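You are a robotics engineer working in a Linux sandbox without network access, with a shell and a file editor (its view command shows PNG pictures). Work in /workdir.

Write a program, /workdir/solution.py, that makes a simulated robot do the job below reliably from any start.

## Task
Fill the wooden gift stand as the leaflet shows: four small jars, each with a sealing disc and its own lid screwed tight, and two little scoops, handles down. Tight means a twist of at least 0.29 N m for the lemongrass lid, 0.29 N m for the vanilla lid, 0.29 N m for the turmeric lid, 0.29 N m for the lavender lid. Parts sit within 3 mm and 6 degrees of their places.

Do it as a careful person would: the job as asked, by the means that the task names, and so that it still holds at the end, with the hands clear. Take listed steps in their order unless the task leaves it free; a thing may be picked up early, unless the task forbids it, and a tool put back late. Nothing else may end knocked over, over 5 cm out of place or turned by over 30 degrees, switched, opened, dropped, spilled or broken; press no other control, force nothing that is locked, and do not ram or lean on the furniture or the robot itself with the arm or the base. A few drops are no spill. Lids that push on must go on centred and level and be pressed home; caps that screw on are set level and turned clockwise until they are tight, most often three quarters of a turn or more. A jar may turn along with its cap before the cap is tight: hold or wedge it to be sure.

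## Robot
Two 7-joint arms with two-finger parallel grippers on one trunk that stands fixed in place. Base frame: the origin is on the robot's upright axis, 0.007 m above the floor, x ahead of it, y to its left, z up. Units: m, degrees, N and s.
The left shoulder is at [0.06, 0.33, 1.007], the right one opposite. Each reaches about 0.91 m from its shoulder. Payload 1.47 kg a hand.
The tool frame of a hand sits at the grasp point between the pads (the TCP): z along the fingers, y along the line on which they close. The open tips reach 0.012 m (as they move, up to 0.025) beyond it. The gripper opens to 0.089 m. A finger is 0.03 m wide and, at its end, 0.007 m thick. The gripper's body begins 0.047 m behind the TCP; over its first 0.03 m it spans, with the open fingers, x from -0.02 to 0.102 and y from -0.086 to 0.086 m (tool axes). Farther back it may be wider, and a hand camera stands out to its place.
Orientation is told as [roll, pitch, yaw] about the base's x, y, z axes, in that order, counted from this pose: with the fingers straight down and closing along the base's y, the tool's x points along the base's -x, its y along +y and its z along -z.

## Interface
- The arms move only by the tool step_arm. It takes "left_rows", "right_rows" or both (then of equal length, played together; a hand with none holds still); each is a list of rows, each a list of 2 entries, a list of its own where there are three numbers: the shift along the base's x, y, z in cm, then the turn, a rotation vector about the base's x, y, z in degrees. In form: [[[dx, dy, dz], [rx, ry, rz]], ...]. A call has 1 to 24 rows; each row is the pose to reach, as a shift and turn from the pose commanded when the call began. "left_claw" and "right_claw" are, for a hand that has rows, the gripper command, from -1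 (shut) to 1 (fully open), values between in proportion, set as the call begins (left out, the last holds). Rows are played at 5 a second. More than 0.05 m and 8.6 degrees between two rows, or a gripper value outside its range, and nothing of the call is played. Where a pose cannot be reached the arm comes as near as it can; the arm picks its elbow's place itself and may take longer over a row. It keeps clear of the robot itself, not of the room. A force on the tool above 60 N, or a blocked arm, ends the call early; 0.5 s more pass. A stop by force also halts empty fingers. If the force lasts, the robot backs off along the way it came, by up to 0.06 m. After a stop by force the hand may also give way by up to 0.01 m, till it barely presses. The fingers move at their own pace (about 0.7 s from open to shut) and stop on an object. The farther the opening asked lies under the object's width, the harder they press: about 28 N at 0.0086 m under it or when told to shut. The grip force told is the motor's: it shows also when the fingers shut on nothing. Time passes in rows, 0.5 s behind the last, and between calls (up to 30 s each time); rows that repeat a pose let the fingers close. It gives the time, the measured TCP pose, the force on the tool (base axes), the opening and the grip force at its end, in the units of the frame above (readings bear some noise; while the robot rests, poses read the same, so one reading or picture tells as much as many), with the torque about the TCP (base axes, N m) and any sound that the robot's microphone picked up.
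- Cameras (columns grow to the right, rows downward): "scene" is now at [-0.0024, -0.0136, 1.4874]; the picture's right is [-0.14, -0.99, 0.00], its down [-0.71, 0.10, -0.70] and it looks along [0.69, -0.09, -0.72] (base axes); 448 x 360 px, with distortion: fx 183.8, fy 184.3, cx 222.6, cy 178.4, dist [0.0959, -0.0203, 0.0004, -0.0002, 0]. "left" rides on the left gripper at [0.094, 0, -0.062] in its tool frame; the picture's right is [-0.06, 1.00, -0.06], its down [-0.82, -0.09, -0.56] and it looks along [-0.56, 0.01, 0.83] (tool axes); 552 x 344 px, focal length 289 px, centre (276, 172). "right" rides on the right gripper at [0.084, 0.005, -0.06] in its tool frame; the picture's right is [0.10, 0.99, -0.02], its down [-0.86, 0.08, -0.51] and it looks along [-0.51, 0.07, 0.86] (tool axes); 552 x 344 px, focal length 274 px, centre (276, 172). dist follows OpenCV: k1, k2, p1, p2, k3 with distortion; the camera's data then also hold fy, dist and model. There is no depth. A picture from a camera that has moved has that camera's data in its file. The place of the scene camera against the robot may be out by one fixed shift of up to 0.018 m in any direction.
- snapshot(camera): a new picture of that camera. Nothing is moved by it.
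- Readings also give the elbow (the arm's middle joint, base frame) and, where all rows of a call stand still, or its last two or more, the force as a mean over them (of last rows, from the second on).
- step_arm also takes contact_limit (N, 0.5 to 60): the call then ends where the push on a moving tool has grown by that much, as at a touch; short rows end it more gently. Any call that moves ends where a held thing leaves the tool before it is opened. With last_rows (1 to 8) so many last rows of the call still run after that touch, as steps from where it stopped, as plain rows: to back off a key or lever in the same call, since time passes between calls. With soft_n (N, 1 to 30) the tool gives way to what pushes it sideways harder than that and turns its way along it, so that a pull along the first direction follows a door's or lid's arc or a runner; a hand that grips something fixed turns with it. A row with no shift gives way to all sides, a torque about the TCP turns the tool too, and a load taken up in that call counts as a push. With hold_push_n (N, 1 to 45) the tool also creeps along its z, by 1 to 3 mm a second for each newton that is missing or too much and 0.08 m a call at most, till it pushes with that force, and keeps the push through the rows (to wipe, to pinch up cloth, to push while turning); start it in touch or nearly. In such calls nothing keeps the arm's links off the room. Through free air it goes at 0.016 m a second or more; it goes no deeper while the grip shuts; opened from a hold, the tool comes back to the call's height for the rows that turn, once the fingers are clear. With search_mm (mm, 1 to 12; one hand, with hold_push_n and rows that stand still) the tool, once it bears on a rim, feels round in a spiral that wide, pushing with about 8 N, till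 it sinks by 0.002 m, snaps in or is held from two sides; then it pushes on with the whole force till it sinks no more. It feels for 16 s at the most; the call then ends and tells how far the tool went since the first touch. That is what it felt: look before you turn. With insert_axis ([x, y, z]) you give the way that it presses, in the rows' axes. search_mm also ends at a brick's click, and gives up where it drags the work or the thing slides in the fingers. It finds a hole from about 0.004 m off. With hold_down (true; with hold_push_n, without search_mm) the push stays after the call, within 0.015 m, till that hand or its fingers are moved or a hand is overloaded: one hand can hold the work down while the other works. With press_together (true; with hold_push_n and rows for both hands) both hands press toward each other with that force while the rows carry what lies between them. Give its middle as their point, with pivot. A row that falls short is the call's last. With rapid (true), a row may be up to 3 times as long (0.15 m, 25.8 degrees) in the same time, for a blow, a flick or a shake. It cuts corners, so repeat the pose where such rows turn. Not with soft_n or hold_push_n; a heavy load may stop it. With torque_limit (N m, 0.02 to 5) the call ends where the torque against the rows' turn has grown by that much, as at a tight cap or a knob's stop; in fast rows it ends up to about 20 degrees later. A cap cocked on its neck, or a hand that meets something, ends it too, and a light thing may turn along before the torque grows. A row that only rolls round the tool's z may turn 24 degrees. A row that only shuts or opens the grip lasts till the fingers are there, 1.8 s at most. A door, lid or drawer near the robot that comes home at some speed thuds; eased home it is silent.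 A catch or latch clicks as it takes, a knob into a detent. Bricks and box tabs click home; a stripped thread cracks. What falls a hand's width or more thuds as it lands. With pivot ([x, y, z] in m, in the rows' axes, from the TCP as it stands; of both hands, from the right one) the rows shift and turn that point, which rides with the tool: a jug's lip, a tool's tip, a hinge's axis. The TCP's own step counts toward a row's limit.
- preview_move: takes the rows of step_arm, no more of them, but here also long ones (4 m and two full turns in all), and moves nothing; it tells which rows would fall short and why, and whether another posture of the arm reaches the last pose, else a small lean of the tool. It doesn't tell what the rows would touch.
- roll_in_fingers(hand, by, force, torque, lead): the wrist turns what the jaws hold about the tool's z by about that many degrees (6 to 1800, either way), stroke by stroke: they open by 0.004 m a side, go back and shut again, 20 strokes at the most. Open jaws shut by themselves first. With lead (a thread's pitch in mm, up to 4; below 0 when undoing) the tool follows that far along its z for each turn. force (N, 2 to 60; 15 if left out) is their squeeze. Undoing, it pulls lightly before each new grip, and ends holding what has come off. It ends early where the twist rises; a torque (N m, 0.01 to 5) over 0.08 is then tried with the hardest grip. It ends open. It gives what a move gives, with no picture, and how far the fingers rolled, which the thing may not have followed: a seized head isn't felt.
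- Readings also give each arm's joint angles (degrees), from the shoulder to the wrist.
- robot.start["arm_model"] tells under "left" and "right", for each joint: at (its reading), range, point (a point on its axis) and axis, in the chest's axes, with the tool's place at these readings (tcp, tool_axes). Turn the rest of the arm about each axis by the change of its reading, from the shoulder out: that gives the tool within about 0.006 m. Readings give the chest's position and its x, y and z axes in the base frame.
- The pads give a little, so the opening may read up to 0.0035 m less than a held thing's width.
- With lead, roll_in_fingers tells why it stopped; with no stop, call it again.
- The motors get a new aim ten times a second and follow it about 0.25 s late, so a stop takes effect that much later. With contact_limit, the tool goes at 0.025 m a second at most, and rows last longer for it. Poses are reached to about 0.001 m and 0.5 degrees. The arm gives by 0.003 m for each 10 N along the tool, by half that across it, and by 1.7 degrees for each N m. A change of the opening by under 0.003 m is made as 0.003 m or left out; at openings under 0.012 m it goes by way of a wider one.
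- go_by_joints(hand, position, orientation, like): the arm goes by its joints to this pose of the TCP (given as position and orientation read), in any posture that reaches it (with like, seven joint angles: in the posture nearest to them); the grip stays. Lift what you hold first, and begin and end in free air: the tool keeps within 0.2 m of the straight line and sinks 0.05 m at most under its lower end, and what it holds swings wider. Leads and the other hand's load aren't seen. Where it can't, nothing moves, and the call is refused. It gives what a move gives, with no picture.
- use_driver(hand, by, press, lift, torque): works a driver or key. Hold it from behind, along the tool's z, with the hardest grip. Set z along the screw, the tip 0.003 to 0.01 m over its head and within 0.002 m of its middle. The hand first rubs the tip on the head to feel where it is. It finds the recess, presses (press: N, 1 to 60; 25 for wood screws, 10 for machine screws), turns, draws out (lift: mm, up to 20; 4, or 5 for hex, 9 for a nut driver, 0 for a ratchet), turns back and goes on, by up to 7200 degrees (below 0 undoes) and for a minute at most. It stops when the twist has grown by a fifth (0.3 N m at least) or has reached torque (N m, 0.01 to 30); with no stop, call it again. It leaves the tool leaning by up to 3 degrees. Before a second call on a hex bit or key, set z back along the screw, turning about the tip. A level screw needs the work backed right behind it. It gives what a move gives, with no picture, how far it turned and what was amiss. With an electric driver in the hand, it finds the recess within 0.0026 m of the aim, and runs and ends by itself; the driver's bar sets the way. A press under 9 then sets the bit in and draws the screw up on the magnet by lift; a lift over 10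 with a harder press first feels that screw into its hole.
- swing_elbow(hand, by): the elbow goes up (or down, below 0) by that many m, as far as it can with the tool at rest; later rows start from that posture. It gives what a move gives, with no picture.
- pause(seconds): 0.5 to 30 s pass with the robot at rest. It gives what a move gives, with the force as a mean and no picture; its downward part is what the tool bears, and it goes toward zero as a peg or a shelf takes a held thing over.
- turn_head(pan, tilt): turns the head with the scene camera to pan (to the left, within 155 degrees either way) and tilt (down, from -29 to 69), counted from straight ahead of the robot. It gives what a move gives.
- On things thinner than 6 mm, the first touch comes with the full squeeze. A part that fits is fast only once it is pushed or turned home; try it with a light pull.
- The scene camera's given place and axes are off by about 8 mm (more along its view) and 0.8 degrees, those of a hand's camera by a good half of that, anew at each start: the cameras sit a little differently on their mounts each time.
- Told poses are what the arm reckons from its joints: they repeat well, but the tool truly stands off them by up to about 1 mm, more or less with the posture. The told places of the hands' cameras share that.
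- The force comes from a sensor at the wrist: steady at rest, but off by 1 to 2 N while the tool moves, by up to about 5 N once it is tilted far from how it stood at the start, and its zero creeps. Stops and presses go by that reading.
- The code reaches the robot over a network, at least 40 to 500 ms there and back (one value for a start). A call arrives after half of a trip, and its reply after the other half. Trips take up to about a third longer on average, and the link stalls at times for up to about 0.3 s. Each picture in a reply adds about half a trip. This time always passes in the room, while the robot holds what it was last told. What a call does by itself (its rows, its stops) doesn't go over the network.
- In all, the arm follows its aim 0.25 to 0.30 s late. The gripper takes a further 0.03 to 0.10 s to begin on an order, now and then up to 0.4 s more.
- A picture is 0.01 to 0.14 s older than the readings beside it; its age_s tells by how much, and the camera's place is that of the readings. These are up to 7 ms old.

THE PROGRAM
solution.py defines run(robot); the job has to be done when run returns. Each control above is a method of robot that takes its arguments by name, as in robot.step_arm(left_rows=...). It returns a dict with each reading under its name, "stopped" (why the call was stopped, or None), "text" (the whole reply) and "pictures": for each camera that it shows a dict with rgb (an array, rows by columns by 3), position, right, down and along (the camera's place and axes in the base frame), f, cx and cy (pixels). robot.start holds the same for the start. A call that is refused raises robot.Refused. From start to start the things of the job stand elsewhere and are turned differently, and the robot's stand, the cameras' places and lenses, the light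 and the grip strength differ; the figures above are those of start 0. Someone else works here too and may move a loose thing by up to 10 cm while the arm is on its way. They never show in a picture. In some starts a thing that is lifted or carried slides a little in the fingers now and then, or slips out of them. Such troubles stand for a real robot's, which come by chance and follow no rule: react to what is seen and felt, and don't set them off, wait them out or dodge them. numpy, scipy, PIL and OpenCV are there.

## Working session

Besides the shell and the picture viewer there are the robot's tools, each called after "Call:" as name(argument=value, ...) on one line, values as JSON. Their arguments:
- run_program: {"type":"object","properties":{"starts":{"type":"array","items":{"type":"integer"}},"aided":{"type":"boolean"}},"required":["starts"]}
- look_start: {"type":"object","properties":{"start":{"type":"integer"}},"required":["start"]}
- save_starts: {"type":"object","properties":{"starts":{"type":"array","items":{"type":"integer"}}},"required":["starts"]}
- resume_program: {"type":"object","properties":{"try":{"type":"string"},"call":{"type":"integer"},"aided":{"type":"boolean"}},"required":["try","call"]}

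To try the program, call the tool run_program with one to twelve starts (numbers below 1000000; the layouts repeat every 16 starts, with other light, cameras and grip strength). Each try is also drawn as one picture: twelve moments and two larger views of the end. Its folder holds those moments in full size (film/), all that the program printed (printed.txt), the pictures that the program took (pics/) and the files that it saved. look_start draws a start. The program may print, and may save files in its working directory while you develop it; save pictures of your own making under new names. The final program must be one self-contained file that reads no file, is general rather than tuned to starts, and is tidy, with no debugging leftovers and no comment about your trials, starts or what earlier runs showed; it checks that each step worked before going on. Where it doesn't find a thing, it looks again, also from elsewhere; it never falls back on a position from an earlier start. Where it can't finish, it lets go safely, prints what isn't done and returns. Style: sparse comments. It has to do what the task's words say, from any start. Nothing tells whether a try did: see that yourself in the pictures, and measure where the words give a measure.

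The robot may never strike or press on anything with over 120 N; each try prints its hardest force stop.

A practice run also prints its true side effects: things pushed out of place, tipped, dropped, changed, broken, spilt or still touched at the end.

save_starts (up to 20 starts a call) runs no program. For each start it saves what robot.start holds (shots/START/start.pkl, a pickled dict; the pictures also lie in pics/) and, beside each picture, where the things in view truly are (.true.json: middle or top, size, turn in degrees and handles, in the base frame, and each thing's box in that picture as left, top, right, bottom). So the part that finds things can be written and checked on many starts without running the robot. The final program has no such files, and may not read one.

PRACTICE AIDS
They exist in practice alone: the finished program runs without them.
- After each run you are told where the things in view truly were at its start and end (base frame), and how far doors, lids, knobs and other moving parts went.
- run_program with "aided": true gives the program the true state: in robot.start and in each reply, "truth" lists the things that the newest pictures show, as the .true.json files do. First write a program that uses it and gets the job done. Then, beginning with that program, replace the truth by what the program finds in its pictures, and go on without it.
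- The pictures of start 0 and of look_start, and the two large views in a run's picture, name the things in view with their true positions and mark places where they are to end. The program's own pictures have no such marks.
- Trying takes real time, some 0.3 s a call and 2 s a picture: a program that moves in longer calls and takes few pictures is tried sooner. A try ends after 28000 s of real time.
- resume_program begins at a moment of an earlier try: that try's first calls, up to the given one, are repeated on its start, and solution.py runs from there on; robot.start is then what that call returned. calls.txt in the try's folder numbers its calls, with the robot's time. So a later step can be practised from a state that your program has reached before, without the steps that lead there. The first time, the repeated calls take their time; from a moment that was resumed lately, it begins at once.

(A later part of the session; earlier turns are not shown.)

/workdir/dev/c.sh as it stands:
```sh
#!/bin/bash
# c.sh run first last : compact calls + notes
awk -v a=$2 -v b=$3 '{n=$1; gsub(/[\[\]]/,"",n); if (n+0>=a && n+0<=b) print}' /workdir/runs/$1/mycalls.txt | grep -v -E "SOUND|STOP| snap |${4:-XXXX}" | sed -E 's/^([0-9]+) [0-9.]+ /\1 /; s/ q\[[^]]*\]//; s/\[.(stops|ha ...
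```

Call:
run_program(starts=[0,1,3,4,6,9,10,15], aided=true)

```text
start 0: the program ran to its end; ended at 1760 s after 1142 calls; force stops 0; side effects: none; picture: runs/020_start0/film.png
truly, at the start (base frame, m): gift stand middle [0.559, -0.079, 0.902], turned -101.0 degrees; small lemongrass jar middle [0.653, 0.252, 0.924], turned 29.0 degrees; sealing disc middle [0.529, -0.284, 0.905], turned -179.0 degrees; small vanilla jar middle [0.597, 0.147, 0.924], turned -115.0 degrees; sealing disc middle [0.529, -0.352, 0.905], turned -179.0 degrees; small turmeric jar middle [0.522, 0.179, 0.924], turned -84.0 degrees; sealing disc middle [0.53, -0.42, 0.905], turned -179.0 degrees; small lavender jar middle [0.53, 0.281, 0.924], turned 40.0 degrees; sealing disc middle [0.531, -0.489, 0.905], turned -179.0 degrees; little wooden scoop middle [0.497, 0.116, 0.936], turned -65.0 degrees; little wooden scoop middle [0.653, 0.08, 0.928], turned -167.0 degrees; lemongrass lid middle [0.622, -0.344, 0.907], turned 14.0 degrees; vanilla lid middle [0.633, -0.416, 0.907], turned 44.0 degrees; turmeric lid middle [0.596, -0.497, 0.907], turned 14.0 degrees; lavender lid middle [0.595, -0.279, 0.907], turned -58.0 degrees; jar board middle [0.556, 0.188, 0.901], turned -103.0 degrees
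truly, at the end (base frame, m): gift stand middle [0.561, -0.079, 0.902], turned -101.0 degrees; small lemongrass jar middle [0.612, -0.047, 0.922], turned -33.0 degrees; small vanilla jar middle [0.594, -0.13, 0.922], turned 129.0 degrees; sealing disc middle [0.611, -0.048, 0.948], turned 164.0 degrees; small turmeric jar middle [0.528, -0.03, 0.922], turned -80.0 degrees; small lavender jar middle [0.511, -0.113, 0.922], turned -147.0 degrees; little wooden scoop middle [0.582, 0.023, 0.932], turned -75.0 degrees; little wooden scoop middle [0.541, -0.183, 0.932], turned 164.0 degrees; lemongrass lid middle [0.622, -0.344, 0.907], turned 14.0 degrees; vanilla lid middle [0.594, -0.13, 0.942], turned 79.0 degrees; turmeric lid middle [0.528, -0.03, 0.942], turned 73.0 degrees; lavender lid middle [0.511, -0.113, 0.942], turned -160.0 degrees; jar leaflet middle [0.583, 0.53, 1.025], turned -92.0 degrees; lid board middle [0.571, -0.386, 0.897], turned -89.0 degrees; jar board middle [0.556, 0.188, 0.901], turned -103.0 degrees

start 1: the program ran to its end; ended at 1271 s after 632 calls; force stops 0; side effects: none; picture: runs/020_start1/film.png
truly, at the start (base frame, m): gift stand middle [0.578, -0.015, 0.904], turned -89.0 degrees; small lemongrass jar middle [0.525, 0.297, 0.926], turned 99.0 degrees; sealing disc middle [0.51, -0.236, 0.907], turned -166.0 degrees; small vanilla jar middle [0.6, 0.32, 0.926], turned -64.0 degrees; sealing disc middle [0.528, -0.309, 0.907], turned -166.0 degrees; small turmeric jar middle [0.479, 0.232, 0.926], turned -94.0 degrees; sealing disc middle [0.547, -0.383, 0.907], turned -166.0 degrees; small lavender jar middle [0.577, 0.211, 0.926], turned 103.0 degrees; sealing disc middle [0.566, -0.456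, 0.907], turned -166.0 degrees; little wooden scoop middle [0.495, 0.168, 0.938], turned 117.0 degrees; little wooden scoop middle [0.599, 0.151, 0.938], turned 133.0 degrees; lemongrass lid middle [0.579, -0.207, 0.909], turned 110.0 degrees; vanilla lid middle [0.646, -0.43, 0.909], turned -60.0 degrees; turmeric lid middle [0.619, -0.364, 0.909], turned 110.0 degrees; lavender lid middle [0.609, -0.278, 0.909], turned 52.0 degrees; jar board middle [0.554, 0.232, 0.903], turned -88.0 degrees
truly, at the end (base frame, m): gift stand middle [0.579, -0.014, 0.904], turned -89.0 degrees; small lemongrass jar middle [0.621, 0.03, 0.924], turned 20.0 degrees; small vanilla jar middle [0.622, -0.056, 0.924], turned -106.0 degrees; small turmeric jar middle [0.534, 0.027, 0.924], turned -169.0 degrees; small lavender jar middle [0.537, -0.057, 0.924], turned 46.0 degrees; little wooden scoop middle [0.576, 0.091, 0.934], turned 107.0 degrees; little wooden scoop middle [0.58, -0.12, 0.934], turned 113.0 degrees; lemongrass lid middle [0.621, 0.03, 0.944], turned 132.0 degrees; vanilla lid middle [0.622, -0.056, 0.944], turned -57.0 degrees; turmeric lid middle [0.534, 0.027, 0.944], turned 156.0 degrees; lavender lid middle [0.537, -0.057, 0.944], turned 43.0 degrees; jar leaflet middle [0.585, 0.572, 1.027], turned -88.0 degrees; lid board middle [0.574, -0.337, 0.899], turned -76.0 degrees; jar board middle [0.554, 0.232, 0.903], turned -88.0 degrees
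truly, parts that move: power key slides from 0 (shut) to 2 (open) mm: -0 at the start, -0 to -0 on the way, -0 at the end

start 3: the program ran to its end; ended at 1508 s after 812 calls; force stops 0; side effects: none; picture: runs/020_start3/film.png
truly, at the start (base frame, m): gift stand middle [0.652, 0.076, 0.9], turned -87.0 degrees; small lemongrass jar middle [0.718, 0.336, 0.922], turned 19.0 degrees; sealing disc middle [0.595, -0.131, 0.903], turned -176.0 degrees; small vanilla jar middle [0.602, 0.322, 0.922], turned -45.0 degrees; sealing disc middle [0.599, -0.201, 0.903], turned -176.0 degrees; small turmeric jar middle [0.75, 0.407, 0.922], turned 142.0 degrees; sealing disc middle [0.604, -0.272, 0.903], turned -176.0 degrees; small lavender jar middle [0.637, 0.404, 0.922], turned 108.0 degrees; sealing disc middle [0.609, -0.342, 0.903], turned -176.0 degrees; little wooden scoop middle [0.688, 0.239, 0.934], turned -86.0 degrees; little wooden scoop middle [0.761, 0.253, 0.926], turned 82.0 degrees; lemongrass lid middle [0.673, -0.125, 0.905], turned -169.0 degrees; vanilla lid middle [0.7, -0.339, 0.905], turned -100.0 degrees; turmeric lid middle [0.69, -0.268, 0.905], turned -96.0 degrees; lavender lid middle [0.671, -0.195, 0.905], turned -79.0 degrees
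truly, at the end (base frame, m): gift stand middle [0.653, 0.076, 0.9], turned -87.0 degrees; small lemongrass jar middle [0.694, 0.121, 0.92], turned -57.0 degrees; small vanilla jar middle [0.697, 0.035, 0.92], turned -81.0 degrees; small turmeric jar middle [0.608, 0.116, 0.92], turned -18.0 degrees; sealing disc middle [0.697, 0.035, 0.939], turned 178.0 degrees; small lavender jar middle [0.615, 0.224, 0.921], turned -139.0 degrees; sealing disc middle [0.609, -0.342, 0.903], turned -176.0 degrees; little wooden scoop middle [0.711, 0.218, 0.9], turned -88.0 degrees; little wooden scoop middle [0.658, -0.029, 0.93], turned 62.0 degrees; lemongrass lid middle [0.694, 0.121, 0.94], turned 134.0 degrees; vanilla lid middle [0.7, -0.339, 0.905], turned -100.0 degrees; turmeric lid middle [0.608, 0.116, 0.94], turned -54.0 degrees; lavender lid middle [0.671, -0.195, 0.905], turned -79.0 degrees; jar board middle [0.661, 0.347, 0.899], turned -97.0 degrees
truly, parts that move: power key slides from 0 (shut) to 2 (open) mm: -0 at the start, -0 to -0 on the way, -0 at the end

start 4: the program ran to its end; ended at 1261 s after 745 calls; force stops 0; side effects: batch seal turmeric on the floor; picture: runs/020_start4/film.png
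truly, at the start (base frame, m): gift stand middle [0.677, 0.101, 0.901], turned -88.0 degrees; small lemongrass jar middle [0.632, 0.417, 0.923], turned 175.0 degrees; sealing disc middle [0.607, -0.094, 0.905], turned -170.0 degrees; small vanilla jar middle [0.585, 0.331, 0.923], turned 77.0 degrees; sealing disc middle [0.618, -0.159, 0.905], turned -170.0 degrees; small turmeric jar middle [0.711, 0.432, 0.923], turned 9.0 degrees; sealing disc middle [0.629, -0.224, 0.905], turned -170.0 degrees; small lavender jar middle [0.677, 0.352, 0.923], turned -170.0 degrees; sealing disc middle [0.64, -0.29, 0.905], turned -170.0 degrees; little wooden scoop middle [0.555, 0.246, 0.927], turned 49.0 degrees; little wooden scoop middle [0.694, 0.268, 0.935], turned -96.0 degrees; lemongrass lid middle [0.681, -0.081, 0.906], turned 3.0 degrees; vanilla lid middle [0.702, -0.219, 0.906], turned -152.0 degrees; turmeric lid middle [0.731, -0.285, 0.906], turned 57.0 degrees; lavender lid middle [0.692, -0.147, 0.906], turned 136.0 degrees; jar leaflet middle [0.624, 0.695, 1.025], turned -87.0 degrees
truly, at the end (base frame, m): gift stand middle [0.679, 0.1, 0.901], turned -88.0 degrees; small lemongrass jar middle [0.72, 0.143, 0.921], turned 21.0 degrees; small vanilla jar middle [0.723, 0.059, 0.921], turned 37.0 degrees; small turmeric jar middle [0.635, 0.14, 0.921], turned -78.0 degrees; sealing disc middle [-0.566, 0.568, -0.003], turned -91.0 degrees; small lavender jar middle [0.638, 0.055, 0.921], turned 108.0 degrees; little wooden scoop middle [0.675, 0.204, 0.931], turned 39.0 degrees; little wooden scoop middle [0.682, -0.005, 0.931], turned -116.0 degrees; lemongrass lid middle [0.72, 0.143, 0.942], turned 0.0 degrees; vanilla lid middle [0.702, -0.219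, 0.906], turned -152.0 degrees; turmeric lid middle [0.635, 0.14, 0.942], turned 88.0 degrees; lavender lid middle [0.638, 0.055, 0.942], turned 78.0 degrees; jar board middle [0.656, 0.353, 0.9], turned -93.0 degrees
truly, parts that move: tare key slides from 0 (shut) to 2 (open) mm: -0 at the start, -0 to -0 on the way, -0 at the end; power key slides from 0 (shut) to 2 (open) mm: -0 at the start, -0 to -0 on the way, -0 at the end

start 6: the program ran to its end; ended at 1263 s after 751 calls; force stops 0; side effects: none; picture: runs/020_start6/film.png
truly, at the start (base frame, m): gift stand middle [0.653, 0.075, 0.916], turned -82.0 degrees; small lemongrass jar middle [0.591, 0.414, 0.938], turned -33.0 degrees; sealing disc middle [0.577, -0.106, 0.919], turned -173.0 degrees; small vanilla jar middle [0.699, 0.333, 0.938], turned -134.0 degrees; sealing disc middle [0.586, -0.173, 0.919], turned -173.0 degrees; small turmeric jar middle [0.587, 0.316, 0.938], turned 10.0 degrees; sealing disc middle [0.594, -0.24, 0.919], turned -173.0 degrees; small lavender jar middle [0.67, 0.41, 0.938], turned -145.0 degrees; sealing disc middle [0.603, -0.307, 0.919], turned -173.0 degrees; little wooden scoop middle [0.573, 0.245, 0.95], turned -96.0 degrees; little wooden scoop middle [0.589, 0.23, 0.95], turned -177.0 degrees; lemongrass lid middle [0.689, -0.302, 0.921], turned 131.0 degrees; vanilla lid middle [0.644, -0.097, 0.921], turned 10.0 degrees; turmeric lid middle [0.66, -0.239, 0.921], turned -74.0 degrees; lavender lid middle [0.664, -0.163, 0.921], turned -101.0 degrees; jar lid middle [0.777, -0.679, 0.914], turned -37.0 degrees
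truly, at the end (base frame, m): gift stand middle [0.656, 0.074, 0.916], turned -82.0 degrees; small lemongrass jar middle [0.692, 0.122, 0.936], turned -120.0 degrees; small vanilla jar middle [0.704, 0.037, 0.936], turned 147.0 degrees; small turmeric jar middle [0.608, 0.111, 0.936], turned -32.0 degrees; small lavender jar middle [0.619, 0.026, 0.936], turned 96.0 degrees; little wooden scoop middle [0.642, 0.179, 0.946], turned -99.0 degrees; little wooden scoop middle [0.669, -0.03, 0.946], turned -167.0 degrees; lemongrass lid middle [0.692, 0.122, 0.956], turned 171.0 degrees; vanilla lid middle [0.704, 0.037, 0.956], turned -37.0 degrees; turmeric lid middle [0.608, 0.111, 0.956], turned -22.0 degrees; lavender lid middle [0.619, 0.026, 0.956], turned -59.0 degrees; jar board middle [0.637, 0.332, 0.915], turned -89.0 degrees; jar leaflet middle [0.626, 0.684, 1.039], turned -88.0 degrees
truly, parts that move: power key slides from 0 (shut) to 2 (open) mm: -0 at the start, -0 to -0 on the way, -0 at the end

start 9: the program ran to its end; ended at 1375 s after 831 calls; force stops 0; side effects: none; picture: runs/020_start9/film.png
truly, at the start (base frame, m): gift stand middle [0.511, 0.03, 0.905], turned -87.0 degrees; small lemongrass jar middle [0.503, 0.256, 0.927], turned -101.0 degrees; sealing disc middle [0.49, -0.15, 0.909], turned -178.0 degrees; small vanilla jar middle [0.491, 0.351, 0.927], turned -106.0 degrees; sealing disc middle [0.493, -0.224, 0.909], turned -178.0 degrees; small turmeric jar middle [0.57, 0.277, 0.927], turned 18.0 degrees; sealing disc middle [0.495, -0.299, 0.909], turned -178.0 degrees; small lavender jar middle [0.583, 0.343, 0.927], turned 134.0 degrees; sealing disc middle [0.498, -0.373, 0.909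], turned -178.0 degrees; little wooden scoop middle [0.459, 0.191, 0.939], turned -93.0 degrees; little wooden scoop middle [0.583, 0.185, 0.939], turned -100.0 degrees; lemongrass lid middle [0.58, -0.208, 0.911], turned 62.0 degrees; vanilla lid middle [0.582, -0.305, 0.911], turned -84.0 degrees; turmeric lid middle [0.616, -0.403, 0.907], turned -116.0 degrees; lavender lid middle [0.557, -0.142, 0.911], turned -70.0 degrees; jar board middle [0.528, 0.284, 0.904], turned -88.0 degrees
truly, at the end (base frame, m): gift stand middle [0.512, 0.03, 0.905], turned -87.0 degrees; small lemongrass jar middle [0.553, 0.075, 0.925], turned -138.0 degrees; small vanilla jar middle [0.557, -0.011, 0.925], turned 148.0 degrees; small turmeric jar middle [0.467, 0.07, 0.925], turned -133.0 degrees; small lavender jar middle [0.471, -0.015, 0.925], turned -2.0 degrees; little wooden scoop middle [0.506, 0.134, 0.935], turned -103.0 degrees; little wooden scoop middle [0.518, -0.074, 0.935], turned -120.0 degrees; lemongrass lid middle [0.553, 0.075, 0.945], turned 102.0 degrees; vanilla lid middle [0.557, -0.011, 0.945], turned -91.0 degrees; turmeric lid middle [0.467, 0.07, 0.946], turned -116.0 degrees; lavender lid middle [0.471, -0.015, 0.945], turned -175.0 degrees; jar leaflet middle [0.522, 0.631, 1.029], turned -88.0 degrees; jar board middle [0.528, 0.284, 0.904], turned -88.0 degrees; lid board middle [0.532, -0.26, 0.9], turned -88.0 degrees
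truly, parts that move: power key slides from 0 (shut) to 2 (open) mm: -0 at the start, -0 to -0 on the way, -0 at the end; tare key slides from 0 (shut) to 2 (open) mm: -0 at the start, -0 to -0 on the way, -0 at the end

start 10: the program ran to its end; ended at 1697 s after 842 calls; force stops 0; side effects: none; picture: runs/020_start10/film.png
truly, at the start (base frame, m): gift stand middle [0.667, -0.141, 0.906], turned -95.0 degrees; small lemongrass jar middle [0.604, 0.134, 0.928], turned -151.0 degrees; sealing disc middle [0.585, -0.31, 0.91], turned 173.0 degrees; small vanilla jar middle [0.611, 0.214, 0.928], turned -157.0 degrees; sealing disc middle [0.577, -0.374, 0.91], turned 173.0 degrees; small turmeric jar middle [0.715, 0.106, 0.928], turned 103.0 degrees; sealing disc middle [0.568, -0.439, 0.91], turned 173.0 degrees; small lavender jar middle [0.731, 0.186, 0.928], turned -41.0 degrees; sealing disc middle [0.56, -0.503, 0.91], turned 173.0 degrees; little wooden scoop middle [0.645, 0.039, 0.94], turned 114.0 degrees; little wooden scoop middle [0.708, 0.047, 0.94], turned -98.0 degrees; lemongrass lid middle [0.655, -0.385, 0.912], turned -21.0 degrees; vanilla lid middle [0.653, -0.314, 0.912], turned -122.0 degrees; turmeric lid middle [0.68, -0.558, 0.908], turned 44.0 degrees; lavender lid middle [0.642, -0.467, 0.912], turned -50.0 degrees; jar leaflet middle [0.707, 0.472, 1.03], turned -96.0 degrees
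truly, at the end (base frame, m): gift stand middle [0.669, -0.138, 0.906], turned -95.0 degrees; small lemongrass jar middle [0.716, -0.099, 0.926], turned -168.0 degrees; small vanilla jar middle [0.709, -0.183, 0.926], turned 83.0 degrees; small turmeric jar middle [0.63, -0.091, 0.934], turned 74.0 degrees; small lavender jar middle [0.623, -0.176, 0.926], turned -164.0 degrees; little wooden scoop middle [0.661, -0.242, 0.937], turned 131.0 degrees; little wooden scoop middle [0.678, -0.033, 0.937], turned -118.0 degrees; lemongrass lid middle [0.716, -0.099, 0.947], turned 12.0 degrees; vanilla lid middle [0.709, -0.183, 0.947], turned -143.0 degrees; turmeric lid middle [0.635, -0.097, 0.953], turned 46.0 degrees; lavender lid middle [0.623, -0.176, 0.947], turned -65.0 degrees; lid board middle [0.611, -0.412, 0.901], turned -97.0 degrees; jar leaflet middle [0.707, 0.472, 1.03], turned -96.0 degrees
truly, parts that move: power key slides from 0 (shut) to 2 (open) mm: -0 at the start, -0 to -0 on the way, -0 at the end

start 15: the program ran to its end; ended at 1122 s after 661 calls; force stops 0; side effects: none; picture: runs/020_start15/film.png
truly, at the start (base frame, m): gift stand middle [0.574, -0.1, 0.915], turned -89.0 degrees; small lemongrass jar middle [0.502, 0.224, 0.937], turned 133.0 degrees; sealing disc middle [0.521, -0.297, 0.919], turned -167.0 degrees; small vanilla jar middle [0.515, 0.117, 0.937], turned 5.0 degrees; sealing disc middle [0.537, -0.368, 0.919], turned -167.0 degrees; small turmeric jar middle [0.584, 0.162, 0.937], turned -88.0 degrees; sealing disc middle [0.553, -0.439, 0.919], turned -167.0 degrees; small lavender jar middle [0.606, 0.249, 0.937], turned -131.0 degrees; sealing disc middle [0.569, -0.51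, 0.919], turned -167.0 degrees; little wooden scoop middle [0.552, 0.061, 0.949], turned 107.0 degrees; little wooden scoop middle [0.62, 0.063, 0.949], turned 172.0 degrees; lemongrass lid middle [0.631, -0.421, 0.921], turned -77.0 degrees; vanilla lid middle [0.615, -0.35, 0.921], turned -73.0 degrees; turmeric lid middle [0.584, -0.276, 0.921], turned -60.0 degrees; lavender lid middle [0.664, -0.518, 0.921], turned -49.0 degrees; jar board middle [0.561, 0.163, 0.914], turned -87.0 degrees
truly, at the end (base frame, m): gift stand middle [0.574, -0.1, 0.915], turned -89.0 degrees; small lemongrass jar middle [0.615, -0.056, 0.935], turned 61.0 degrees; small vanilla jar middle [0.617, -0.142, 0.935], turned -50.0 degrees; small turmeric jar middle [0.531, -0.058, 0.935], turned -175.0 degrees; small lavender jar middle [0.532, -0.144, 0.935], turned 102.0 degrees; little wooden scoop middle [0.576, -0.204, 0.945], turned 97.0 degrees; little wooden scoop middle [0.572, 0.004, 0.945], turned 174.0 degrees; lemongrass lid middle [0.615, -0.056, 0.956], turned -39.0 degrees; vanilla lid middle [0.617, -0.142, 0.956], turned -88.0 degrees; turmeric lid middle [0.531, -0.058, 0.956], turned -37.0 degrees; lavender lid middle [0.532, -0.144, 0.956], turned -32.0 degrees; jar leaflet middle [0.583, 0.508, 1.039], turned -89.0 degrees; lid board middle [0.585, -0.394, 0.91], turned -77.0 degrees; jar board middle [0.561, 0.163, 0.914], turned -87.0 degrees
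```

```bash
cd /workdir && for r in runs/020_*; do echo "## $r"; grep -E "TROUBLE|CRASH|STOP|SOUND|END|Not done|filled|rubbed" $r/log.txt | cut -c1-140; done
```

```text
## runs/020_start0
[66] STOP stopped in row 5 (left hand): the held thing left the tool; the commanded pose is now the measured one
[67] TROUBLE turmeric jar the jar slipped out of the fingers
[154] TROUBLE vanilla jar the jar is no longer where it was
[222] rubbed ERR [-0.4 -1.6  2.1] t0 seal
[235] STOP stopped in row 2 (right hand): the held thing left the tool; the commanded pose is now the measured one
[257] rubbed ERR [-0.   2.8  7.9] t24 seal
[266] rubbed ERR [0.1 1.8 8.3] t26 seal
[275] rubbed ERR [-0.5  0.7  8. ] t23 seal
[276] TROUBLE lemongrass disc the disc does not go home
[302] rubbed ERR [-0.1  0.2  6.7] t18 seal
[311] rubbed ERR [-0.6 -0.5  9.3] t18 seal
[320] rubbed ERR [-1.1 -0.   7.6] t19 seal
[321] TROUBLE lemongrass disc the disc does not go home
[347] rubbed ERR [-0.1  0.5  7.2] t19 seal
[356] rubbed ERR [0.1 0.2 7.1] t19 seal
[365] rubbed ERR [-0.2  0.2  7.1] t18 seal
[366] TROUBLE lemongrass disc the disc does not go home
[438] rubbed ERR [-1.6 -1.1  5.6] t0 seal
[529] TROUBLE turmeric lid the lid did not go home
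[631] TROUBLE turmeric lid the lid did not go home
[779] TROUBLE lavender lid the lid did not go home
[881] TROUBLE lavender lid the lid did not go home
[1142] PRINT Not done: lemongrass disc, lemongrass lid, tightening the lemongrass lid.
[1142] END real 1972 cpu 134 pics 310
## runs/020_start1
[178] STOP stopped in row 2 (right hand): the held thing left the tool; the commanded pose is now the measured one
[632] PRINT The stand is filled.
[632] END real 2079 cpu 65 pics 151
## runs/020_start10
[205] STOP stopped in row 2 (right hand): the held thing left the tool; the commanded pose is now the measured one
[209] STOP stopped in row 2 (right hand): the held thing left the tool; the commanded pose is now the measured one
[451] STOP stopped in row 5 (left hand): the torque grew by the amount asked; the commanded pose is now the measured one
[453] STOP stopped in row 4 (left hand): the torque grew by the amount asked; the commanded pose is now the measured one
[458] STOP stopped in row 3 (left hand): the torque grew by the amount asked; the commanded pose is now the measured one
[460] STOP stopped in row 4 (left hand): the torque grew by the amount asked; the commanded pose is now the measured one
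[465] STOP stopped in row 3 (left hand): the torque grew by the amount asked; the commanded pose is now the measured one
[467] STOP stopped in row 4 (left hand): the torque grew by the amount asked; the commanded pose is now the measured one
[472] STOP stopped in row 3 (left hand): the torque grew by the amount asked; the commanded pose is now the measured one
[474] STOP stopped in row 3 (left hand): the torque grew by the amount asked; the commanded pose is now the measured one
[479] STOP stopped in row 3 (left hand): the torque grew by the amount asked; the commanded pose is now the measured one
[481] STOP stopped in row 4 (left hand): the torque grew by the amount asked; the commanded pose is now the measured one
[486] STOP stopped in row 3 (left hand): the torque grew by the amount asked; the commanded pose is now the measured one
[488] STOP stopped in row 3 (left hand): the torque grew by the amount asked; the commanded pose is now the measured one
[493] STOP stopped in row 3 (left hand): the torque grew by the amount asked; the commanded pose is now the measured one
[495] STOP stopped in row 3 (left hand): the torque grew by the amount asked; the commanded pose is now the measured one
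[500] STOP stopped in row 3 (left hand): the torque grew by the amount asked; the commanded pose is now the measured one
[502] STOP stopped in row 3 (left hand): the torque grew by the amount asked; the commanded pose is now the measured one
[507] STOP stopped in row 3 (left hand): the torque grew by the amount asked; the commanded pose is now the measured one
[509] STOP stopped in row 3 (left hand): the torque grew by the amount asked; the commanded pose is now the measured one
[514] STOP stopped in row 3 (left hand): the torque grew by the amount asked; the commanded pose is now the measured one
[516] STOP stopped in row 3 (left hand): the torque grew by the amount asked; the commanded pose is now the measured one
[526] TROUBLE tightening the turmeric lid the fingers lost the lid
[563] STOP stopped in row 3 (right hand): the torque grew by the amount asked; the commanded pose is now the measured one
[565] STOP stopped in row 3 (right hand): the torque grew by the amount asked; the commanded pose is now the measured one
[570] STOP stopped in row 3 (right hand): the torque grew by the amount asked; the commanded pose is now the measured one
[572] STOP stopped in row 3 (right hand): the torque grew by the amount asked; the commanded pose is now the measured one
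[577] STOP stopped in row 3 (right hand): the torque grew by the amount asked; the commanded pose is now the measured one
[579] STOP stopped in row 3 (right hand): the torque grew by the amount asked; the commanded pose is now the measured one
[584] STOP stopped in row 3 (right hand): the torque grew by the amount asked; the commanded pose is now the measured one
[586] STOP stopped in row 3 (right hand): the torque grew by the amount asked; the commanded pose is now the measured one
[591] STOP stopped in row 3 (right hand): the torque grew by the amount asked; the commanded pose is now the measured one
[593] STOP stopped in row 3 (right hand): the torque grew by the amount asked; the commanded pose is now the measured one
[598] STOP stopped in row 3 (right hand): the torque grew by the amount asked; the commanded pose is now the measured one
[600] STOP stopped in row 3 (right hand): the torque grew by the amount asked; the commanded pose is now the measured one
[605] STOP stopped in row 3 (right hand): the torque grew by the amount asked; the commanded pose is now the measured one
[607] STOP stopped in row 3 (right hand): the torque grew by the amount asked; the commanded pose is now the measured one
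[612] STOP stopped in row 3 (right hand): the torque grew by the amount asked; the commanded pose is now the measured one
[614] STOP stopped in row 3 (right hand): the torque grew by the amount asked; the commanded pose is now the measured one
[619] STOP stopped in row 3 (right hand): the torque grew by the amount asked; the commanded pose is now the measured one
[621] STOP stopped in row 3 (right hand): the torque grew by the amount asked; the commanded pose is now the measured one
[631] TROUBLE tightening the turmeric lid the fingers lost the lid
[657] TROUBLE tightening the turmeric lid the closed jar does not lie still
[842] PRINT The stand is filled.
[842] END real 2447 cpu 78 pics 179
## runs/020_start15
[153] STOP stopped in row 3 (right hand): the held thing left the tool; the commanded pose is now the measured one
[228] STOP stopped in row 2 (right hand): the held thing left the tool; the commanded pose is now the measured one
[229] STOP stopped in row 3 (right hand): the held thing left the tool; the commanded pose is now the measured one
[661] PRINT The stand is filled.
[661] END real 1708 cpu 66 pics 159
## runs/020_start3
[123] STOP stopped in row 10 (left hand): the held thing left the tool; the commanded pose is now the measured one
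[124] TROUBLE lavender jar the jar slipped out of the fingers
[162] TROUBLE lavender jar the jar is no longer where it was
[201] TROUBLE lavender jar the jar does not lie still
[322] STOP stopped in row 2 (right hand): the held thing left the tool; the commanded pose is now the measured one
[323] STOP stopped in row 3 (right hand): the held thing left the tool; the commanded pose is now the measured one
[346] rubbed ERR [10.1  0.5 10.8] t43 seal
[355] rubbed ERR [ 4.9  1.6 11.7] t29 seal
[364] rubbed ERR [ 6.2  2.6 12.3] t41 seal
[365] TROUBLE vanilla disc the disc does not go home
[414] rubbed ERR [ 0.2 -1.  10.4] t16 seal
[423] rubbed ERR [-0.2  0.8 10.3] t20 seal
[432] rubbed ERR [1.9 0.4 9.6] t18 seal
[433] TROUBLE vanilla disc the disc does not go home
[482] rubbed ERR [ 2.3  0.2 10. ] t19 seal
[491] rubbed ERR [-0.9 -0.9  9.3] t17 seal
[500] rubbed ERR [-0.6 -1.8  5.5] t0 seal
[501] TROUBLE vanilla disc the disc does not go home
[736] TROUBLE second scoop no hand can get at the scoop
[777] TROUBLE second scoop no hand can get at the scoop
[811] TROUBLE second scoop no hand can get at the scoop
[812] PRINT Not done: lavender jar, lavender disc, vanilla disc, lavender lid, vanilla lid, tightening the lavender lid, tightening the vani
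[812] END real 1560 cpu 175 pics 271
## runs/020_start4
[208] TROUBLE lavender disc the disc slipped out of the fingers
[287] TROUBLE vanilla disc it is nowhere to be seen
[340] TROUBLE vanilla disc it is nowhere to be seen
[393] TROUBLE vanilla disc it is nowhere to be seen
[745] PRINT Not done: vanilla disc, vanilla lid, tightening the vanilla lid.
[745] END real 1637 cpu 124 pics 231
## runs/020_start6
[152] STOP stopped in row 4 (right hand): the held thing left the tool; the commanded pose is now the measured one
[203] STOP stopped in row 2 (right hand): the held thing left the tool; the commanded pose is now the measured one
[378] TROUBLE lemongrass lid the lid did not go home
[398] TROUBLE lemongrass lid the lid is no longer where it was
[751] PRINT The stand is filled.
[751] END real 1947 cpu 82 pics 187
## runs/020_start9
[179] STOP stopped in row 4 (right hand): the held thing left the tool; the commanded pose is now the measured one
[231] STOP stopped in row 1 (right hand): the held thing left the tool; the commanded pose is now the measured one
[429] TROUBLE lavender lid the lid did not go home
[555] STOP stopped in row 5 (left hand): the torque grew by the amount asked; the commanded pose is now the measured one
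[557] STOP stopped in row 3 (left hand): the torque grew by the amount asked; the commanded pose is now the measured one
[562] STOP stopped in row 3 (left hand): the torque grew by the amount asked; the commanded pose is now the measured one
[564] STOP stopped in row 3 (left hand): the torque grew by the amount asked; the commanded pose is now the measured one
[569] STOP stopped in row 3 (left hand): the torque grew by the amount asked; the commanded pose is now the measured one
[571] STOP stopped in row 3 (left hand): the torque grew by the amount asked; the commanded pose is now the measured one
[576] STOP stopped in row 3 (left hand): the torque grew by the amount asked; the commanded pose is now the measured one
[578] STOP stopped in row 3 (left hand): the torque grew by the amount asked; the commanded pose is now the measured one
[583] STOP stopped in row 3 (left hand): the torque grew by the amount asked; the commanded pose is now the measured one
[585] STOP stopped in row 3 (left hand): the torque grew by the amount asked; the commanded pose is now the measured one
[590] STOP stopped in row 3 (left hand): the torque grew by the amount asked; the commanded pose is now the measured one
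[592] STOP stopped in row 3 (left hand): the torque grew by the amount asked; the commanded pose is now the measured one
[597] STOP stopped in row 3 (left hand): the torque grew by the amount asked; the commanded pose is now the measured one
[599] STOP stopped in row 3 (left hand): the torque grew by the amount asked; the commanded pose is now the measured one
[604] STOP stopped in row 3 (left hand): the torque grew by the amount asked; the commanded pose is now the measured one
[606] STOP stopped in row 3 (left hand): the torque grew by the amount asked; the commanded pose is now the measured one
[611] STOP stopped in row 3 (left hand): the torque grew by the amount asked; the commanded pose is now the measured one
[613] STOP stopped in row 3 (left hand): the torque grew by the amount asked; the commanded pose is now the measured one
[618] STOP stopped in row 3 (left hand): the torque grew by the amount asked; the commanded pose is now the measured one
[620] STOP stopped in row 3 (left hand): the torque grew by the amount asked; the commanded pose is now the measured one
[625] STOP stopped in row 3 (left hand): the torque grew by the amount asked; the commanded pose is now the measured one
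[627] STOP stopped in row 3 (left hand): the torque grew by the amount asked; the commanded pose is now the measured one
[632] STOP stopped in row 3 (left hand): the torque grew by the amount asked; the commanded pose is now the measured one
[634] STOP stopped in row 3 (left hand): the torque grew by the amount asked; the commanded pose is now the measured one
[639] STOP stopped in row 3 (left hand): the torque grew by the amount asked; the commanded pose is now the measured one
[641] STOP stopped in row 3 (left hand): the torque grew by the amount asked; the commanded pose is now the measured one
[831] PRINT The stand is filled.
[831] END real 2353 cpu 77 pics 182
```

```bash
cd /workdir && dev/c.sh 020_start0 194 260
```

```text
194 r [8 .348] [.4692 -.312 .9823] [-.4 15.0 -15.3] F[.1 .5 .7] T-.01 w.0599/.1 
196 r [3] [.5316 -.2824 .9539] [-.4 15.0 -15.4] F[-.4 .6 .7] T-.02 w.0599/.0 aling disc [.529 -.284 .905] y-179 t0 
[197] take disc 1.0000 .6458 .0000 ERR [-.5 .5 .5] t0 seal
198 r [2] [.5305 -.2812 .9534] [-.4 15.0 -15.4] F[.1 .4 .7] T-.01 w.0599/.1 aling disc [.529 -.284 .905] y-179 t0 
199 r [4 6] [.5312 -.2816 .9288] [.0 14.7 -149.7] F[-.3 .5 .8] T-.01 w.0599/.0 aling disc [.529 -.284 .905] y-179 t0 
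200 r [2 .101] [.5312 -.2816 .9292] [.0 14.8 -149.8] F[-.2 .5 1.8] T.0 w.0497/2.2 aling disc [.528 -.284 .905] y-179 t0 
201 r [4] [.5312 -.2816 .9292] [.0 14.8 -149.8] F[.1 .6 1.6] T.0 w.0497/2.1 aling disc [.528 -.284 .905] y-179 t0 
202 r [7] [.5312 -.2819 .9538] [.0 14.8 -149.8] F[-.1 -.1 .3] T.0 w.0491/1.0 aling disc [.528 -.284 .93] y-179 t0 
[203] follow .6111 [-.3 .6 -.4] .6250 [-.3 .6 -.5] .0000
[203] load disc ERR [.4 .5 1.1] t0 seal
204 r [17] [.461 -.0472 1.016] [-.1 15.0 -16.3] F[-.2 .3 .7] T-.01 w.0491/1.1 aling disc [.458 -.048 .992] y170 t0 
[205] follow .5972 [ .1 .6 -.5] .5972 [ .1 .6 -.5] .0000
[205] load disc ERR [ 0. -.2 1.2] t0 seal
[205] track .9903 [-.1 -1.7 0. ] -.6000 ERR [-.8 -1.7 -.5] t0 gift
[205] under .9097 [-0. -.1] ERR [ .4 -.4 -.5] t0 turm
206 r [4] [.5291 -.0291 .9961] [-.1 15.0 -16.3] F[-.5 .5 .5] T-.02 w.0491/.2 aling disc [.526 -.031 .972] y170 t0 
207 r pause [1] [.5288 -.029 .9963] [-.1 15.0 -16.3] F[-.3 .6 .5] T-.02 w.0491/1.4 aling disc [.526 -.03 .972] y170 t0 
[208] follow .5417 [ .1 .3 -.7] .5417 [ .1 .3 -.7] .0000
[208] load disc ERR [-.2 -0. .5] t0 seal
209 r [5] [.528 -.0291 .9778] [-.1 15.0 -16.3] F[-.3 .3 .7] T-.01 w.0491/1.1 aling disc [.525 -.03 .954] y170 t0 
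210 r [3 8] [.5283 -.0288 .9682] [.0 14.9 -16.3] F[-.1 -.3 .3] T.01 w.0497/2.5 aling disc [.525 -.03 .947] y170 t8 row 8  TOUCH
[210] eased ERR [ .4 -.4 1.8] t8 seal
211 r [2] [.5281 -.0288 .9694] [-.1 15.0 -16.3] F[-.2 .2 -.4] T.0 w.0497/1.7 aling disc [.525 -.03 .948] y170 t8 
212 r [23] [.5279 -.0288 .97] [-.1 15.0 -16.3] F[-.7 .2 .4] T-.01 w.0491/.3 aling disc [.525 -.03 .947] y170 t7 
[212] swirled ERR [ .4 -.4 1.8] t7 seal
213 r [2 .348] [.5279 -.0288 .97] [-.1 15.0 -16.3] F[-.4 .4 .5] T-.01 w.0599/.1 aling disc [.525 -.03 .946] y171 t10 
214 r [5] [.5282 -.0289 .9942] [-.1 15.0 -16.3] F[.2 .2 .2] T.0 w.0599/.1 aling disc [.525 -.03 .946] y171 t10 
215 r [2 .348] [.5281 -.0289 .9891] [-.1 15.0 -16.3] F[-.3 .3 .7] T-.01 w.0599/.0 aling disc [.525 -.03 .946] y171 t10 
217 r [3 .348] [.4624 -.0481 1.0177] [-.1 15.1 -16.3] F[-.4 .5 .5] T-.02 w.0599/.0 
[218] track .9519 [.2 .3 0. ] -.1000 ERR [-.6 -1.3 -.5] t0 gift
[218] examine .7760 .7083 .8206 .6528 5
[218] speckle .0319
[218] inspect disc .7083 [-.1 -.6 2.8] .0000 ERR [ .6 -.6 2.1] t10 seal
219 r [3 -1.0] [.5333 -.0277 1.0005] [.0 14.8 -159.9] F[-.2 .3 .4] T-.01 w.0/2.6 aling disc [.525 -.03 .946] y171 t10 
220 r [2 19] [.5333 -.0277 .977] [.0 14.8 -159.9] F[-.3 -.1 1.3] T.0 w.0/2.5 aling disc [.525 -.03 .946] y171 t10 row 15  TOUCH
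221 r [2] [.533 -.0277 .9759] [.0 14.8 -159.9] F[.0 .4 2.6] T-.01 w.0/2.4 aling disc [.525 -.029 .946] y171 t10 
222 r [23] [.533 -.0272 .9747] [.0 14.8 -159.9] F[-.3 .2 .6] T-.01 w.0/21.0 aling disc [.526 -.029 .941] y170 t0 
[222] rubbed ERR [-.4 -1.6 2.1] t0 seal
223 r [5] [.5334 -.0278 1.0002] [.2 15.2 -159.8] F[-.3 .0 .5] T.0 w.0/21.1 aling disc [.526 -.029 .941] y170 t0 
224 r [2 .348] [.5286 -.0293 .9887] [.3 15.1 -159.8] F[-.2 .4 .5] T-.01 w.0599/.0 aling disc [.526 -.029 .941] y170 t0 
226 r [3 .348] [.4625 -.0478 1.0169] [.2 15.2 -159.8] F[-.2 .8 -.1] T-.03 w.0599/.1 
[227] track .9565 [-.3 -.4 0. ] .0000 ERR [-.9 -1.7 -.5] t0 gift
[227] examine .8409 .6528 .7768 .7778 7
[227] speckle .0314
[227] inspect disc .6528 [ .7 .6 -.3] .0000 ERR [ .1 -.8 -1. ] t0 seal
[227] == lemongrass disc
[227] plan disc right 20 40 30 .0000 .5000 clear 14.7000
228 r [12] [.3603 -.4099 1.2174] [-.2 5.3 179.7] F[-.3 .4 .7] T.0 w.0599/.1 
229 r [8 .348] [.481 -.3857 .9768] [.0 2.1 -14.0] F[-.3 .4 .4] T-.03 w.0599/.1 
231 r [3] [.5309 -.3515 .9546] [.1 2.1 -14.1] F[-.1 .5 .1] T-.03 w.0599/.1 aling disc [.529 -.352 .905] y-179 t0 
[232] take disc 1.0000 .6319 .0000 ERR [.2 .4 .5] t0 seal
233 r [2] [.5308 -.3502 .9535] [.1 2.1 -14.1] F[-.7 .4 .6] T-.04 w.0599/.1 aling disc [.529 -.352 .905] y-179 t0 
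234 r [4 6] [.5316 -.3498 .9296] [.1 2.1 -14.1] F[-.6 .3 .4] T-.03 w.0599/.2 aling disc [.529 -.352 .905] y-179 t0 
235 r [2 .101] [.5322 -.35 .9302] [.3 2.5 -14.1] F[-.5 .5 .8] T-.04 w.0497/.4 aling disc [.529 -.353 .905] y-179 t0 row 2  LEFT
236 r [3 .101] [.5305 -.3502 .9305] [-.2 2.1 -14.3] F[-.2 .2 .6] T-.01 w.0497/.6 aling disc [.528 -.353 .906] y-179 t0 
237 r [4] [.5304 -.3501 .9305] [-.2 2.1 -14.3] F[-.4 .2 .7] T-.02 w.0497/1.2 aling disc [.528 -.353 .905] y-179 t0 
238 r [7] [.5306 -.3505 .9553] [-.2 2.1 -14.3] F[-.2 .6 .2] T-.03 w.0497/.7 aling disc [.528 -.353 .93] y-179 t0 
[239] follow .5694 [-2. -1. -.4] .5694 [-2. -1. -.4] .0000
[239] load disc ERR [1.1 1.4 .3] t0 seal
240 r [19] [.5553 -.0736 1.0112] [.0 19.8 -149.7] F[-.1 .2 .1] T.0 w.0497/.6 aling disc [.552 -.076 .986] y171 t1 
[241] follow .5278 [-1.9 -.4 .2] .5417 [-1.9 -.4 .3] .0000
[241] load disc ERR [1.6 1.4 .2] t1 seal
[241] track .8775 [.3 1.9 0. ] .0000 ERR [-.5 .2 -.5] t0 gift
[241] under .9861 [-.1 -.5] ERR [-.1 -.6 -.5] t0 lemo
242 r [4] [.6111 -.0455 .9981] [.0 19.8 -149.7] F[-.4 .5 .5] T-.04 w.0497/.4 aling disc [.608 -.048 .973] y171 t1 
[243] follow .6944 [-1.8 -.4 .3] .6806 [-1.8 -.4 .4] .0000
[243] load disc ERR [1.4 1.5 .1] t1 seal
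244 r [5] [.6109 -.0457 .9789] [.0 19.8 -149.7] F[-.4 .4 .2] T-.02 w.0497/.8 aling disc [.608 -.048 .954] y171 t1 
245 r [3 8] [.61 -.0466 .9689] [.0 19.8 -149.9] F[-.8 .7 .1] T-.05 w.0589/.1 aling disc [.608 -.047 .948] y171 t15 row 8  TOUCH
[245] eased ERR [.9 .4 3.8] t15 seal
246 r [2] [.6112 -.0457 .9708] [.0 19.8 -149.9] F[-.4 .7 1.4] T-.02 w.05/2.8 aling disc [.608 -.048 .948] y171 t17 
247 r [23] [.6102 -.0457 .9709] [.3 2.0 -149.8] F[-.8 .8 .7] T-.03 w.0488/.5 aling disc [.608 -.047 .949] y166 t25 
[247] swirled ERR [.9 .4 6.8] t25 seal
248 r [2 .348] [.6102 -.0457 .9709] [.3 2.0 -149.8] F[-.7 .6 .3] T-.04 w.0596/.1 aling disc [.608 -.047 .949] y166 t24 
249 r [4] [.6105 -.046 .9949] [.3 2.0 -149.8] F[-.6 .6 .7] T-.04 w.0596/.0 aling disc [.608 -.047 .949] y166 t24 
250 r [2 .348] [.6114 -.0452 .9897] [-.1 2.2 -15.0] F[-.6 .6 .3] T-.04 w.0596/.0 aling disc [.608 -.047 .949] y166 t24 
252 r [3 .348] [.5556 -.0709 1.0122] [-.1 2.2 -149.9] F[-.6 .4 .0] T-.04 w.0599/.1 
[253] track .9957 [-0. -.7 0. ] -.1000 ERR [-.5 .5 -.5] t0 gift
[253] examine .6276 .4653 .6412 .5694 14
[253] speckle .0321
[253] inspect disc .4653 [-1. -.3 5.6] .0000 ERR [-0. -.2 7.9] t24 seal
254 r [3 -1.0] [.6135 -.0443 1.0041] [-.3 19.8 -15.1] F[-.6 .5 .2] T-.04 w.0/22.5 aling disc [.608 -.047 .949] y166 t24 
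255 r [2 19] [.6134 -.0443 .9803] [-.3 19.9 -15.0] F[-.4 .7 1.2] T-.03 w.0/22.7 aling disc [.608 -.047 .948] y165 t25 row 15  TOUCH
256 r [2] [.6134 -.0445 .9794] [-.3 19.9 -15.1] F[-.4 .8 2.8] T-.04 w.0/22.9 aling disc [.608 -.047 .948] y165 t26 
257 r [23] [.6122 -.0438 .9794] [-.4 19.9 -15.0] F[-1.1 1.8 3.1] T-.05 w.0/22.4 aling disc [.608 -.05 .949] y160 t24 
[257] rubbed ERR [-0. 2.8 7.9] t24 seal
258 r [5] [.6126 -.0441 1.0034] [.0 2.1 -15.0] F[-.8 .6 .4] T-.05 w.0/23.2 aling disc [.608 -.048 .949] y163 t23 
259 r [2 .348] [.6111 -.0458 .9888] [.2 19.8 -149.9] F[-.5 .9 .1] T-.05 w.0599/.1 aling disc [.608 -.048 .949] y163 t23 
```

```bash
cd /workdir && dev/c.sh 020_start4 192 209; echo; dev/c.sh 020_start3 312 347
```

```text
192 r [2 .348] [.7167 .142 .9903] [-.1 35.0 -139.9] F[-.1 .0 -.2] T.0 w.0605/.1 aling disc [.718 .144 .941] y176 t0 
194 r [3 .348] [.6673 .1061 .9949] [-.1 35.1 -139.9] F[.0 -.4 -.1] T.03 w.0605/.1 aling disc [.634 .14 .941] y-169 t0 
[195] track .9874 [ .1 -.1 0. ] .0000 ERR [-.2 -.8 .1] t0 gift
[195] examine .9232 .6181 .9127 .7639 5
[195] speckle .0504
[195] inspect disc .6181 [-.2 -.9 .2] .0000 ERR [ .1 -1.3 .2] t0 seal
[195] == lavender disc
[195] plan disc right 25 40 20 .0000 1.6000 clear 8.3000
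196 r [18] [.3603 -.41 1.2169] [.0 5.2 -179.8] F[.1 .1 .5] T.0 w.0605/.1 
197 r [11 .348] [.5852 -.255 .9691] [-.1 25.0 -14.0] F[-.1 -.2 .1] T.0 w.0605/.0 
199 r [3] [.6303 -.2237 .9539] [-.1 25.0 -14.0] F[.1 -.4 -.2] T.02 w.0599/.1 aling disc [.629 -.224 .905] y-170 t0 
[200] take disc 1.0000 1.0000 .0000 ERR [-.3 -.8 .1] t0 seal
201 r [2] [.6303 -.2237 .9541] [-.1 25.0 -14.1] F[.0 -.3 -.1] T.02 w.0605/.1 aling disc [.629 -.224 .905] y-170 t0 
202 r [4 6] [.6296 -.2241 .9293] [-.1 25.0 -14.1] F[-.1 -.2 .1] T.01 w.0605/.1 aling disc [.629 -.224 .905] y-170 t0 
203 r [2 .101] [.6296 -.224 .9298] [-.1 25.0 -14.1] F[-.2 -.1 .5] T.0 w.0497/1.8 aling disc [.629 -.224 .905] y-170 t0 
204 r [4] [.6296 -.224 .9298] [-.1 25.0 -14.1] F[-.2 -.2 .7] T.0 w.0497/1.2 aling disc [.629 -.224 .905] y-170 t0 
205 r [7] [.6299 -.2243 .9549] [.0 25.1 -14.0] F[-.1 -.1 -.1] T.0 w.0497/.7 aling disc [.629 -.224 .93] y-171 t0 
[206] follow .6667 [-.1 .2 -1.1] .6667 [-.1 .1 -1.1] .0000
[206] load disc ERR [ 0. -1. 1.2] t0 seal
207 r [12] [.5835 .0423 1.004] [.0 24.7 -16.2] F[-.1 .1 .0] T-.01 w.0497/.2 aling disc [.583 .042 .979] y169 t0 
208 r pause [1] [.5836 .0423 1.004] [.0 24.7 -16.2] F[-.1 .1 -.2] T-.01 w.0497/.1 aling disc [.583 .042 .979] y169 t0 
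[208] TROUBLE lavender disc the disc slipped out of the fingers
[208] PRINT lavender disc: the disc slipped out of the fingers
[208] == lavender disc
209 r [15] [.3601 -.4106 1.217] [.2 4.9 18.0] F[.1 -.2 .0] T.01 w.0497/.4 aling disc [.352 -.41 1.194] y148 t20 

313 r [3 .348] [.6469 .0777 .9903] [-.2 3.0 -139.9] F[.8 -.1 .6] T.03 w.0605/.0 aling disc [.607 .115 .939] y175 t0 
[314] track .9690 [-.1 -.1 0. ] .0000 ERR [ 1.8 -.2 -.9] t0 gift
[314] examine .9268 .7153 .9309 .7847 4
[314] speckle .0359
[314] inspect disc .7153 [ .8 -1.3 .5] .0000 ERR [ 1.1 -.2 -.6] t0 seal
[314] == vanilla disc
[314] plan disc right 20 40 20 .0000 .5000 clear 15.7000
315 r [17] [.3599 -.41 1.2178] [-.2 4.8 -179.9] F[.1 -.2 .2] T.0 w.0605/.0 
316 r [10 .348] [.5574 -.3167 .9647] [.0 19.8 -14.0] F[.7 -.4 .6] T.04 w.0605/.1 
318 r [3] [.6071 -.2695 .9509] [-.1 19.8 -14.0] F[.7 -.5 .2] T.04 w.0605/.1 aling disc [.604 -.272 .903] y-176 t0 
[319] take disc 1.0000 .8889 .0000 ERR [1.4 .5 .1] t0 seal
320 r [2] [.6069 -.2694 .9523] [.0 19.9 -14.1] F[.5 -.6 .2] T.03 w.0605/.0 aling disc [.604 -.272 .903] y-176 t0 
321 r [4 6] [.6071 -.2695 .9269] [-.1 19.8 -14.1] F[.6 -.4 .5] T.03 w.0605/.1 aling disc [.604 -.272 .903] y-176 t0 
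322 r [2 .101] [.607 -.2696 .9274] [.2 19.8 -14.0] F[.4 -.4 .4] T.02 w.0512/.2 aling disc [.602 -.273 .903] y-174 t0 row 2  LEFT
323 r [3 .101] [.6074 -.27 .9271] [-.1 19.9 -139.9] F[.7 -.5 .5] T.04 w.0508/.1 aling disc [.602 -.274 .903] y-174 t0 row 3  LEFT
324 r [3 .101] [.6076 -.2699 .9281] [-.1 19.9 -139.9] F[1.1 -.3 2.8] T.04 w.0497/4.3 aling disc [.602 -.274 .903] y-174 t0 
325 r [4] [.6076 -.2699 .9281] [-.1 19.9 -139.9] F[1.1 -.4 3.0] T.03 w.0497/4.8 aling disc [.602 -.274 .903] y-174 t0 
326 r [7] [.6072 -.2698 .9524] [-.1 2.0 -139.9] F[.5 -.3 .5] T.02 w.0484/.7 aling disc [.602 -.274 .926] y-175 t0 
[327] follow .6528 [-1.9 -3.3 -3. ] .6806 [-1.9 -3.3 -3. ] .0000
[327] load disc ERR [3.2 2.5 3.4] t0 seal
328 r [13] [.6383 .0116 .9996] [-.1 19.8 -16.1] F[.6 -.3 .5] T.02 w.0484/.9 aling disc [.632 .01 .974] y165 t0 
[329] follow .5694 [-3.6 -2.9 -3.1] .5972 [-3.7 -3. -3.3] .0000
[329] load disc ERR [3.7 1.7 2.6] t0 seal
[329] track .7836 [-1.1 -.7 0. ] .0000 ERR [ .7 -.8 -.9] t0 gift
[329] under .8194 [ .5 -1.3] ERR [ 1.6 -.7 -.9] t0 vani
330 r [4] [.7009 .0355 .9954] [-.2 19.8 -16.1] F[.7 -.4 .5] T.04 w.0484/.3 aling disc [.694 .033 .97] y165 t0 
331 r pause [1] [.7009 .0351 .9955] [-.2 19.9 -16.1] F[.6 -.4 .3] T.03 w.0484/1.3 aling disc [.694 .033 .97] y165 t0 
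[332] follow .5972 [-2.5 -2.2 -1.8] .5972 [-2.5 -2.2 -1.8] .0000
[332] load disc ERR [4.3 1.3 2.5] t0 seal
333 r [5] [.701 .0354 .9764] [-.1 19.9 -16.1] F[.6 -.3 .4] T.01 w.0484/.7 aling disc [.694 .033 .951] y165 t0 
334 r [3 7] [.7009 .0355 .9713] [-.2 19.8 -16.2] F[.4 .0 .5] T.01 w.0484/1.0 aling disc [.694 .033 .946] y164 t16 row 6  TOUCH
[334] eased ERR [4.6 1.3 3.4] t16 seal
335 r [2] [.7011 .0352 .972] [-.2 19.9 -16.1] F[.5 -.2 .4] T.01 w.0484/1.0 aling disc [.695 .033 .947] y164 t15 
336 r [23] [.701 .035 .9727] [-.2 19.9 -16.1] F[.5 -.4 .3] T.02 w.048/1.0 aling disc [.693 .033 .947] y161 t15 
[336] swirled ERR [5.6 1.3 2.4] t15 seal
337 r [2 .348] [.701 .035 .9728] [-.2 19.9 -16.1] F[.6 -.2 .3] T.02 w.0601/.1 aling disc [.696 .034 .947] y163 t25 
338 r [4] [.701 .0355 .9921] [-.2 19.9 -16.1] F[.8 -.4 .3] T.03 w.0601/.0 aling disc [.696 .034 .947] y163 t25 
339 r [2 .348] [.7009 .0366 .988] [.5 2.2 -159.9] F[.4 -.2 .2] T.02 w.0601/.1 aling disc [.696 .034 .947] y163 t25 
341 r [3 .348] [.6373 .0108 1.0013] [.4 2.3 -159.9] F[.6 -.3 .5] T.02 w.0601/.0 
[342] track .7924 [ .3 -.1 0. ] -.0000 ERR [ 1. -.9 -.9] t0 gift
[342] examine .6611 .5972 .6546 .6944 8
[342] speckle .0319
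[342] inspect disc .5972 [-.2 -2. 6.9] .0000 ERR [ 2.1 -.5 8.8] t25 seal
343 r [3 -1.0] [.7032 .0359 1.0023] [.3 2.0 -159.8] F[.4 .0 .1] T.02 w.0/21.8 aling disc [.696 .034 .947] y163 t25 
344 r [2 19] [.7036 .0359 .9759] [.3 2.2 -159.8] F[.6 .0 1.1] T.02 w.0/21.0 aling disc [.695 .034 .946] y163 t25 row 17  TOUCH
345 r [2] [.7037 .0358 .9751] [.3 2.2 -159.8] F[.7 -.3 2.6] T.03 w.0/21.1 aling disc [.695 .034 .946] y162 t27 
346 r [23] [.7035 .035 .9737] [.3 2.2 -159.8] F[1.1 -.6 1.0] T.02 w.0/21.3 aling disc [.688 .033 .95] y154 t43 
[346] rubbed ERR [1.1 .5 1.8] t43 seal
347 r [5] [.7032 .0356 1.0018] [.1 19.8 -159.9] F[.5 -.5 .1] T.03 w.0/21.1 aling disc [.693 .034 .948] y161 t33 
```

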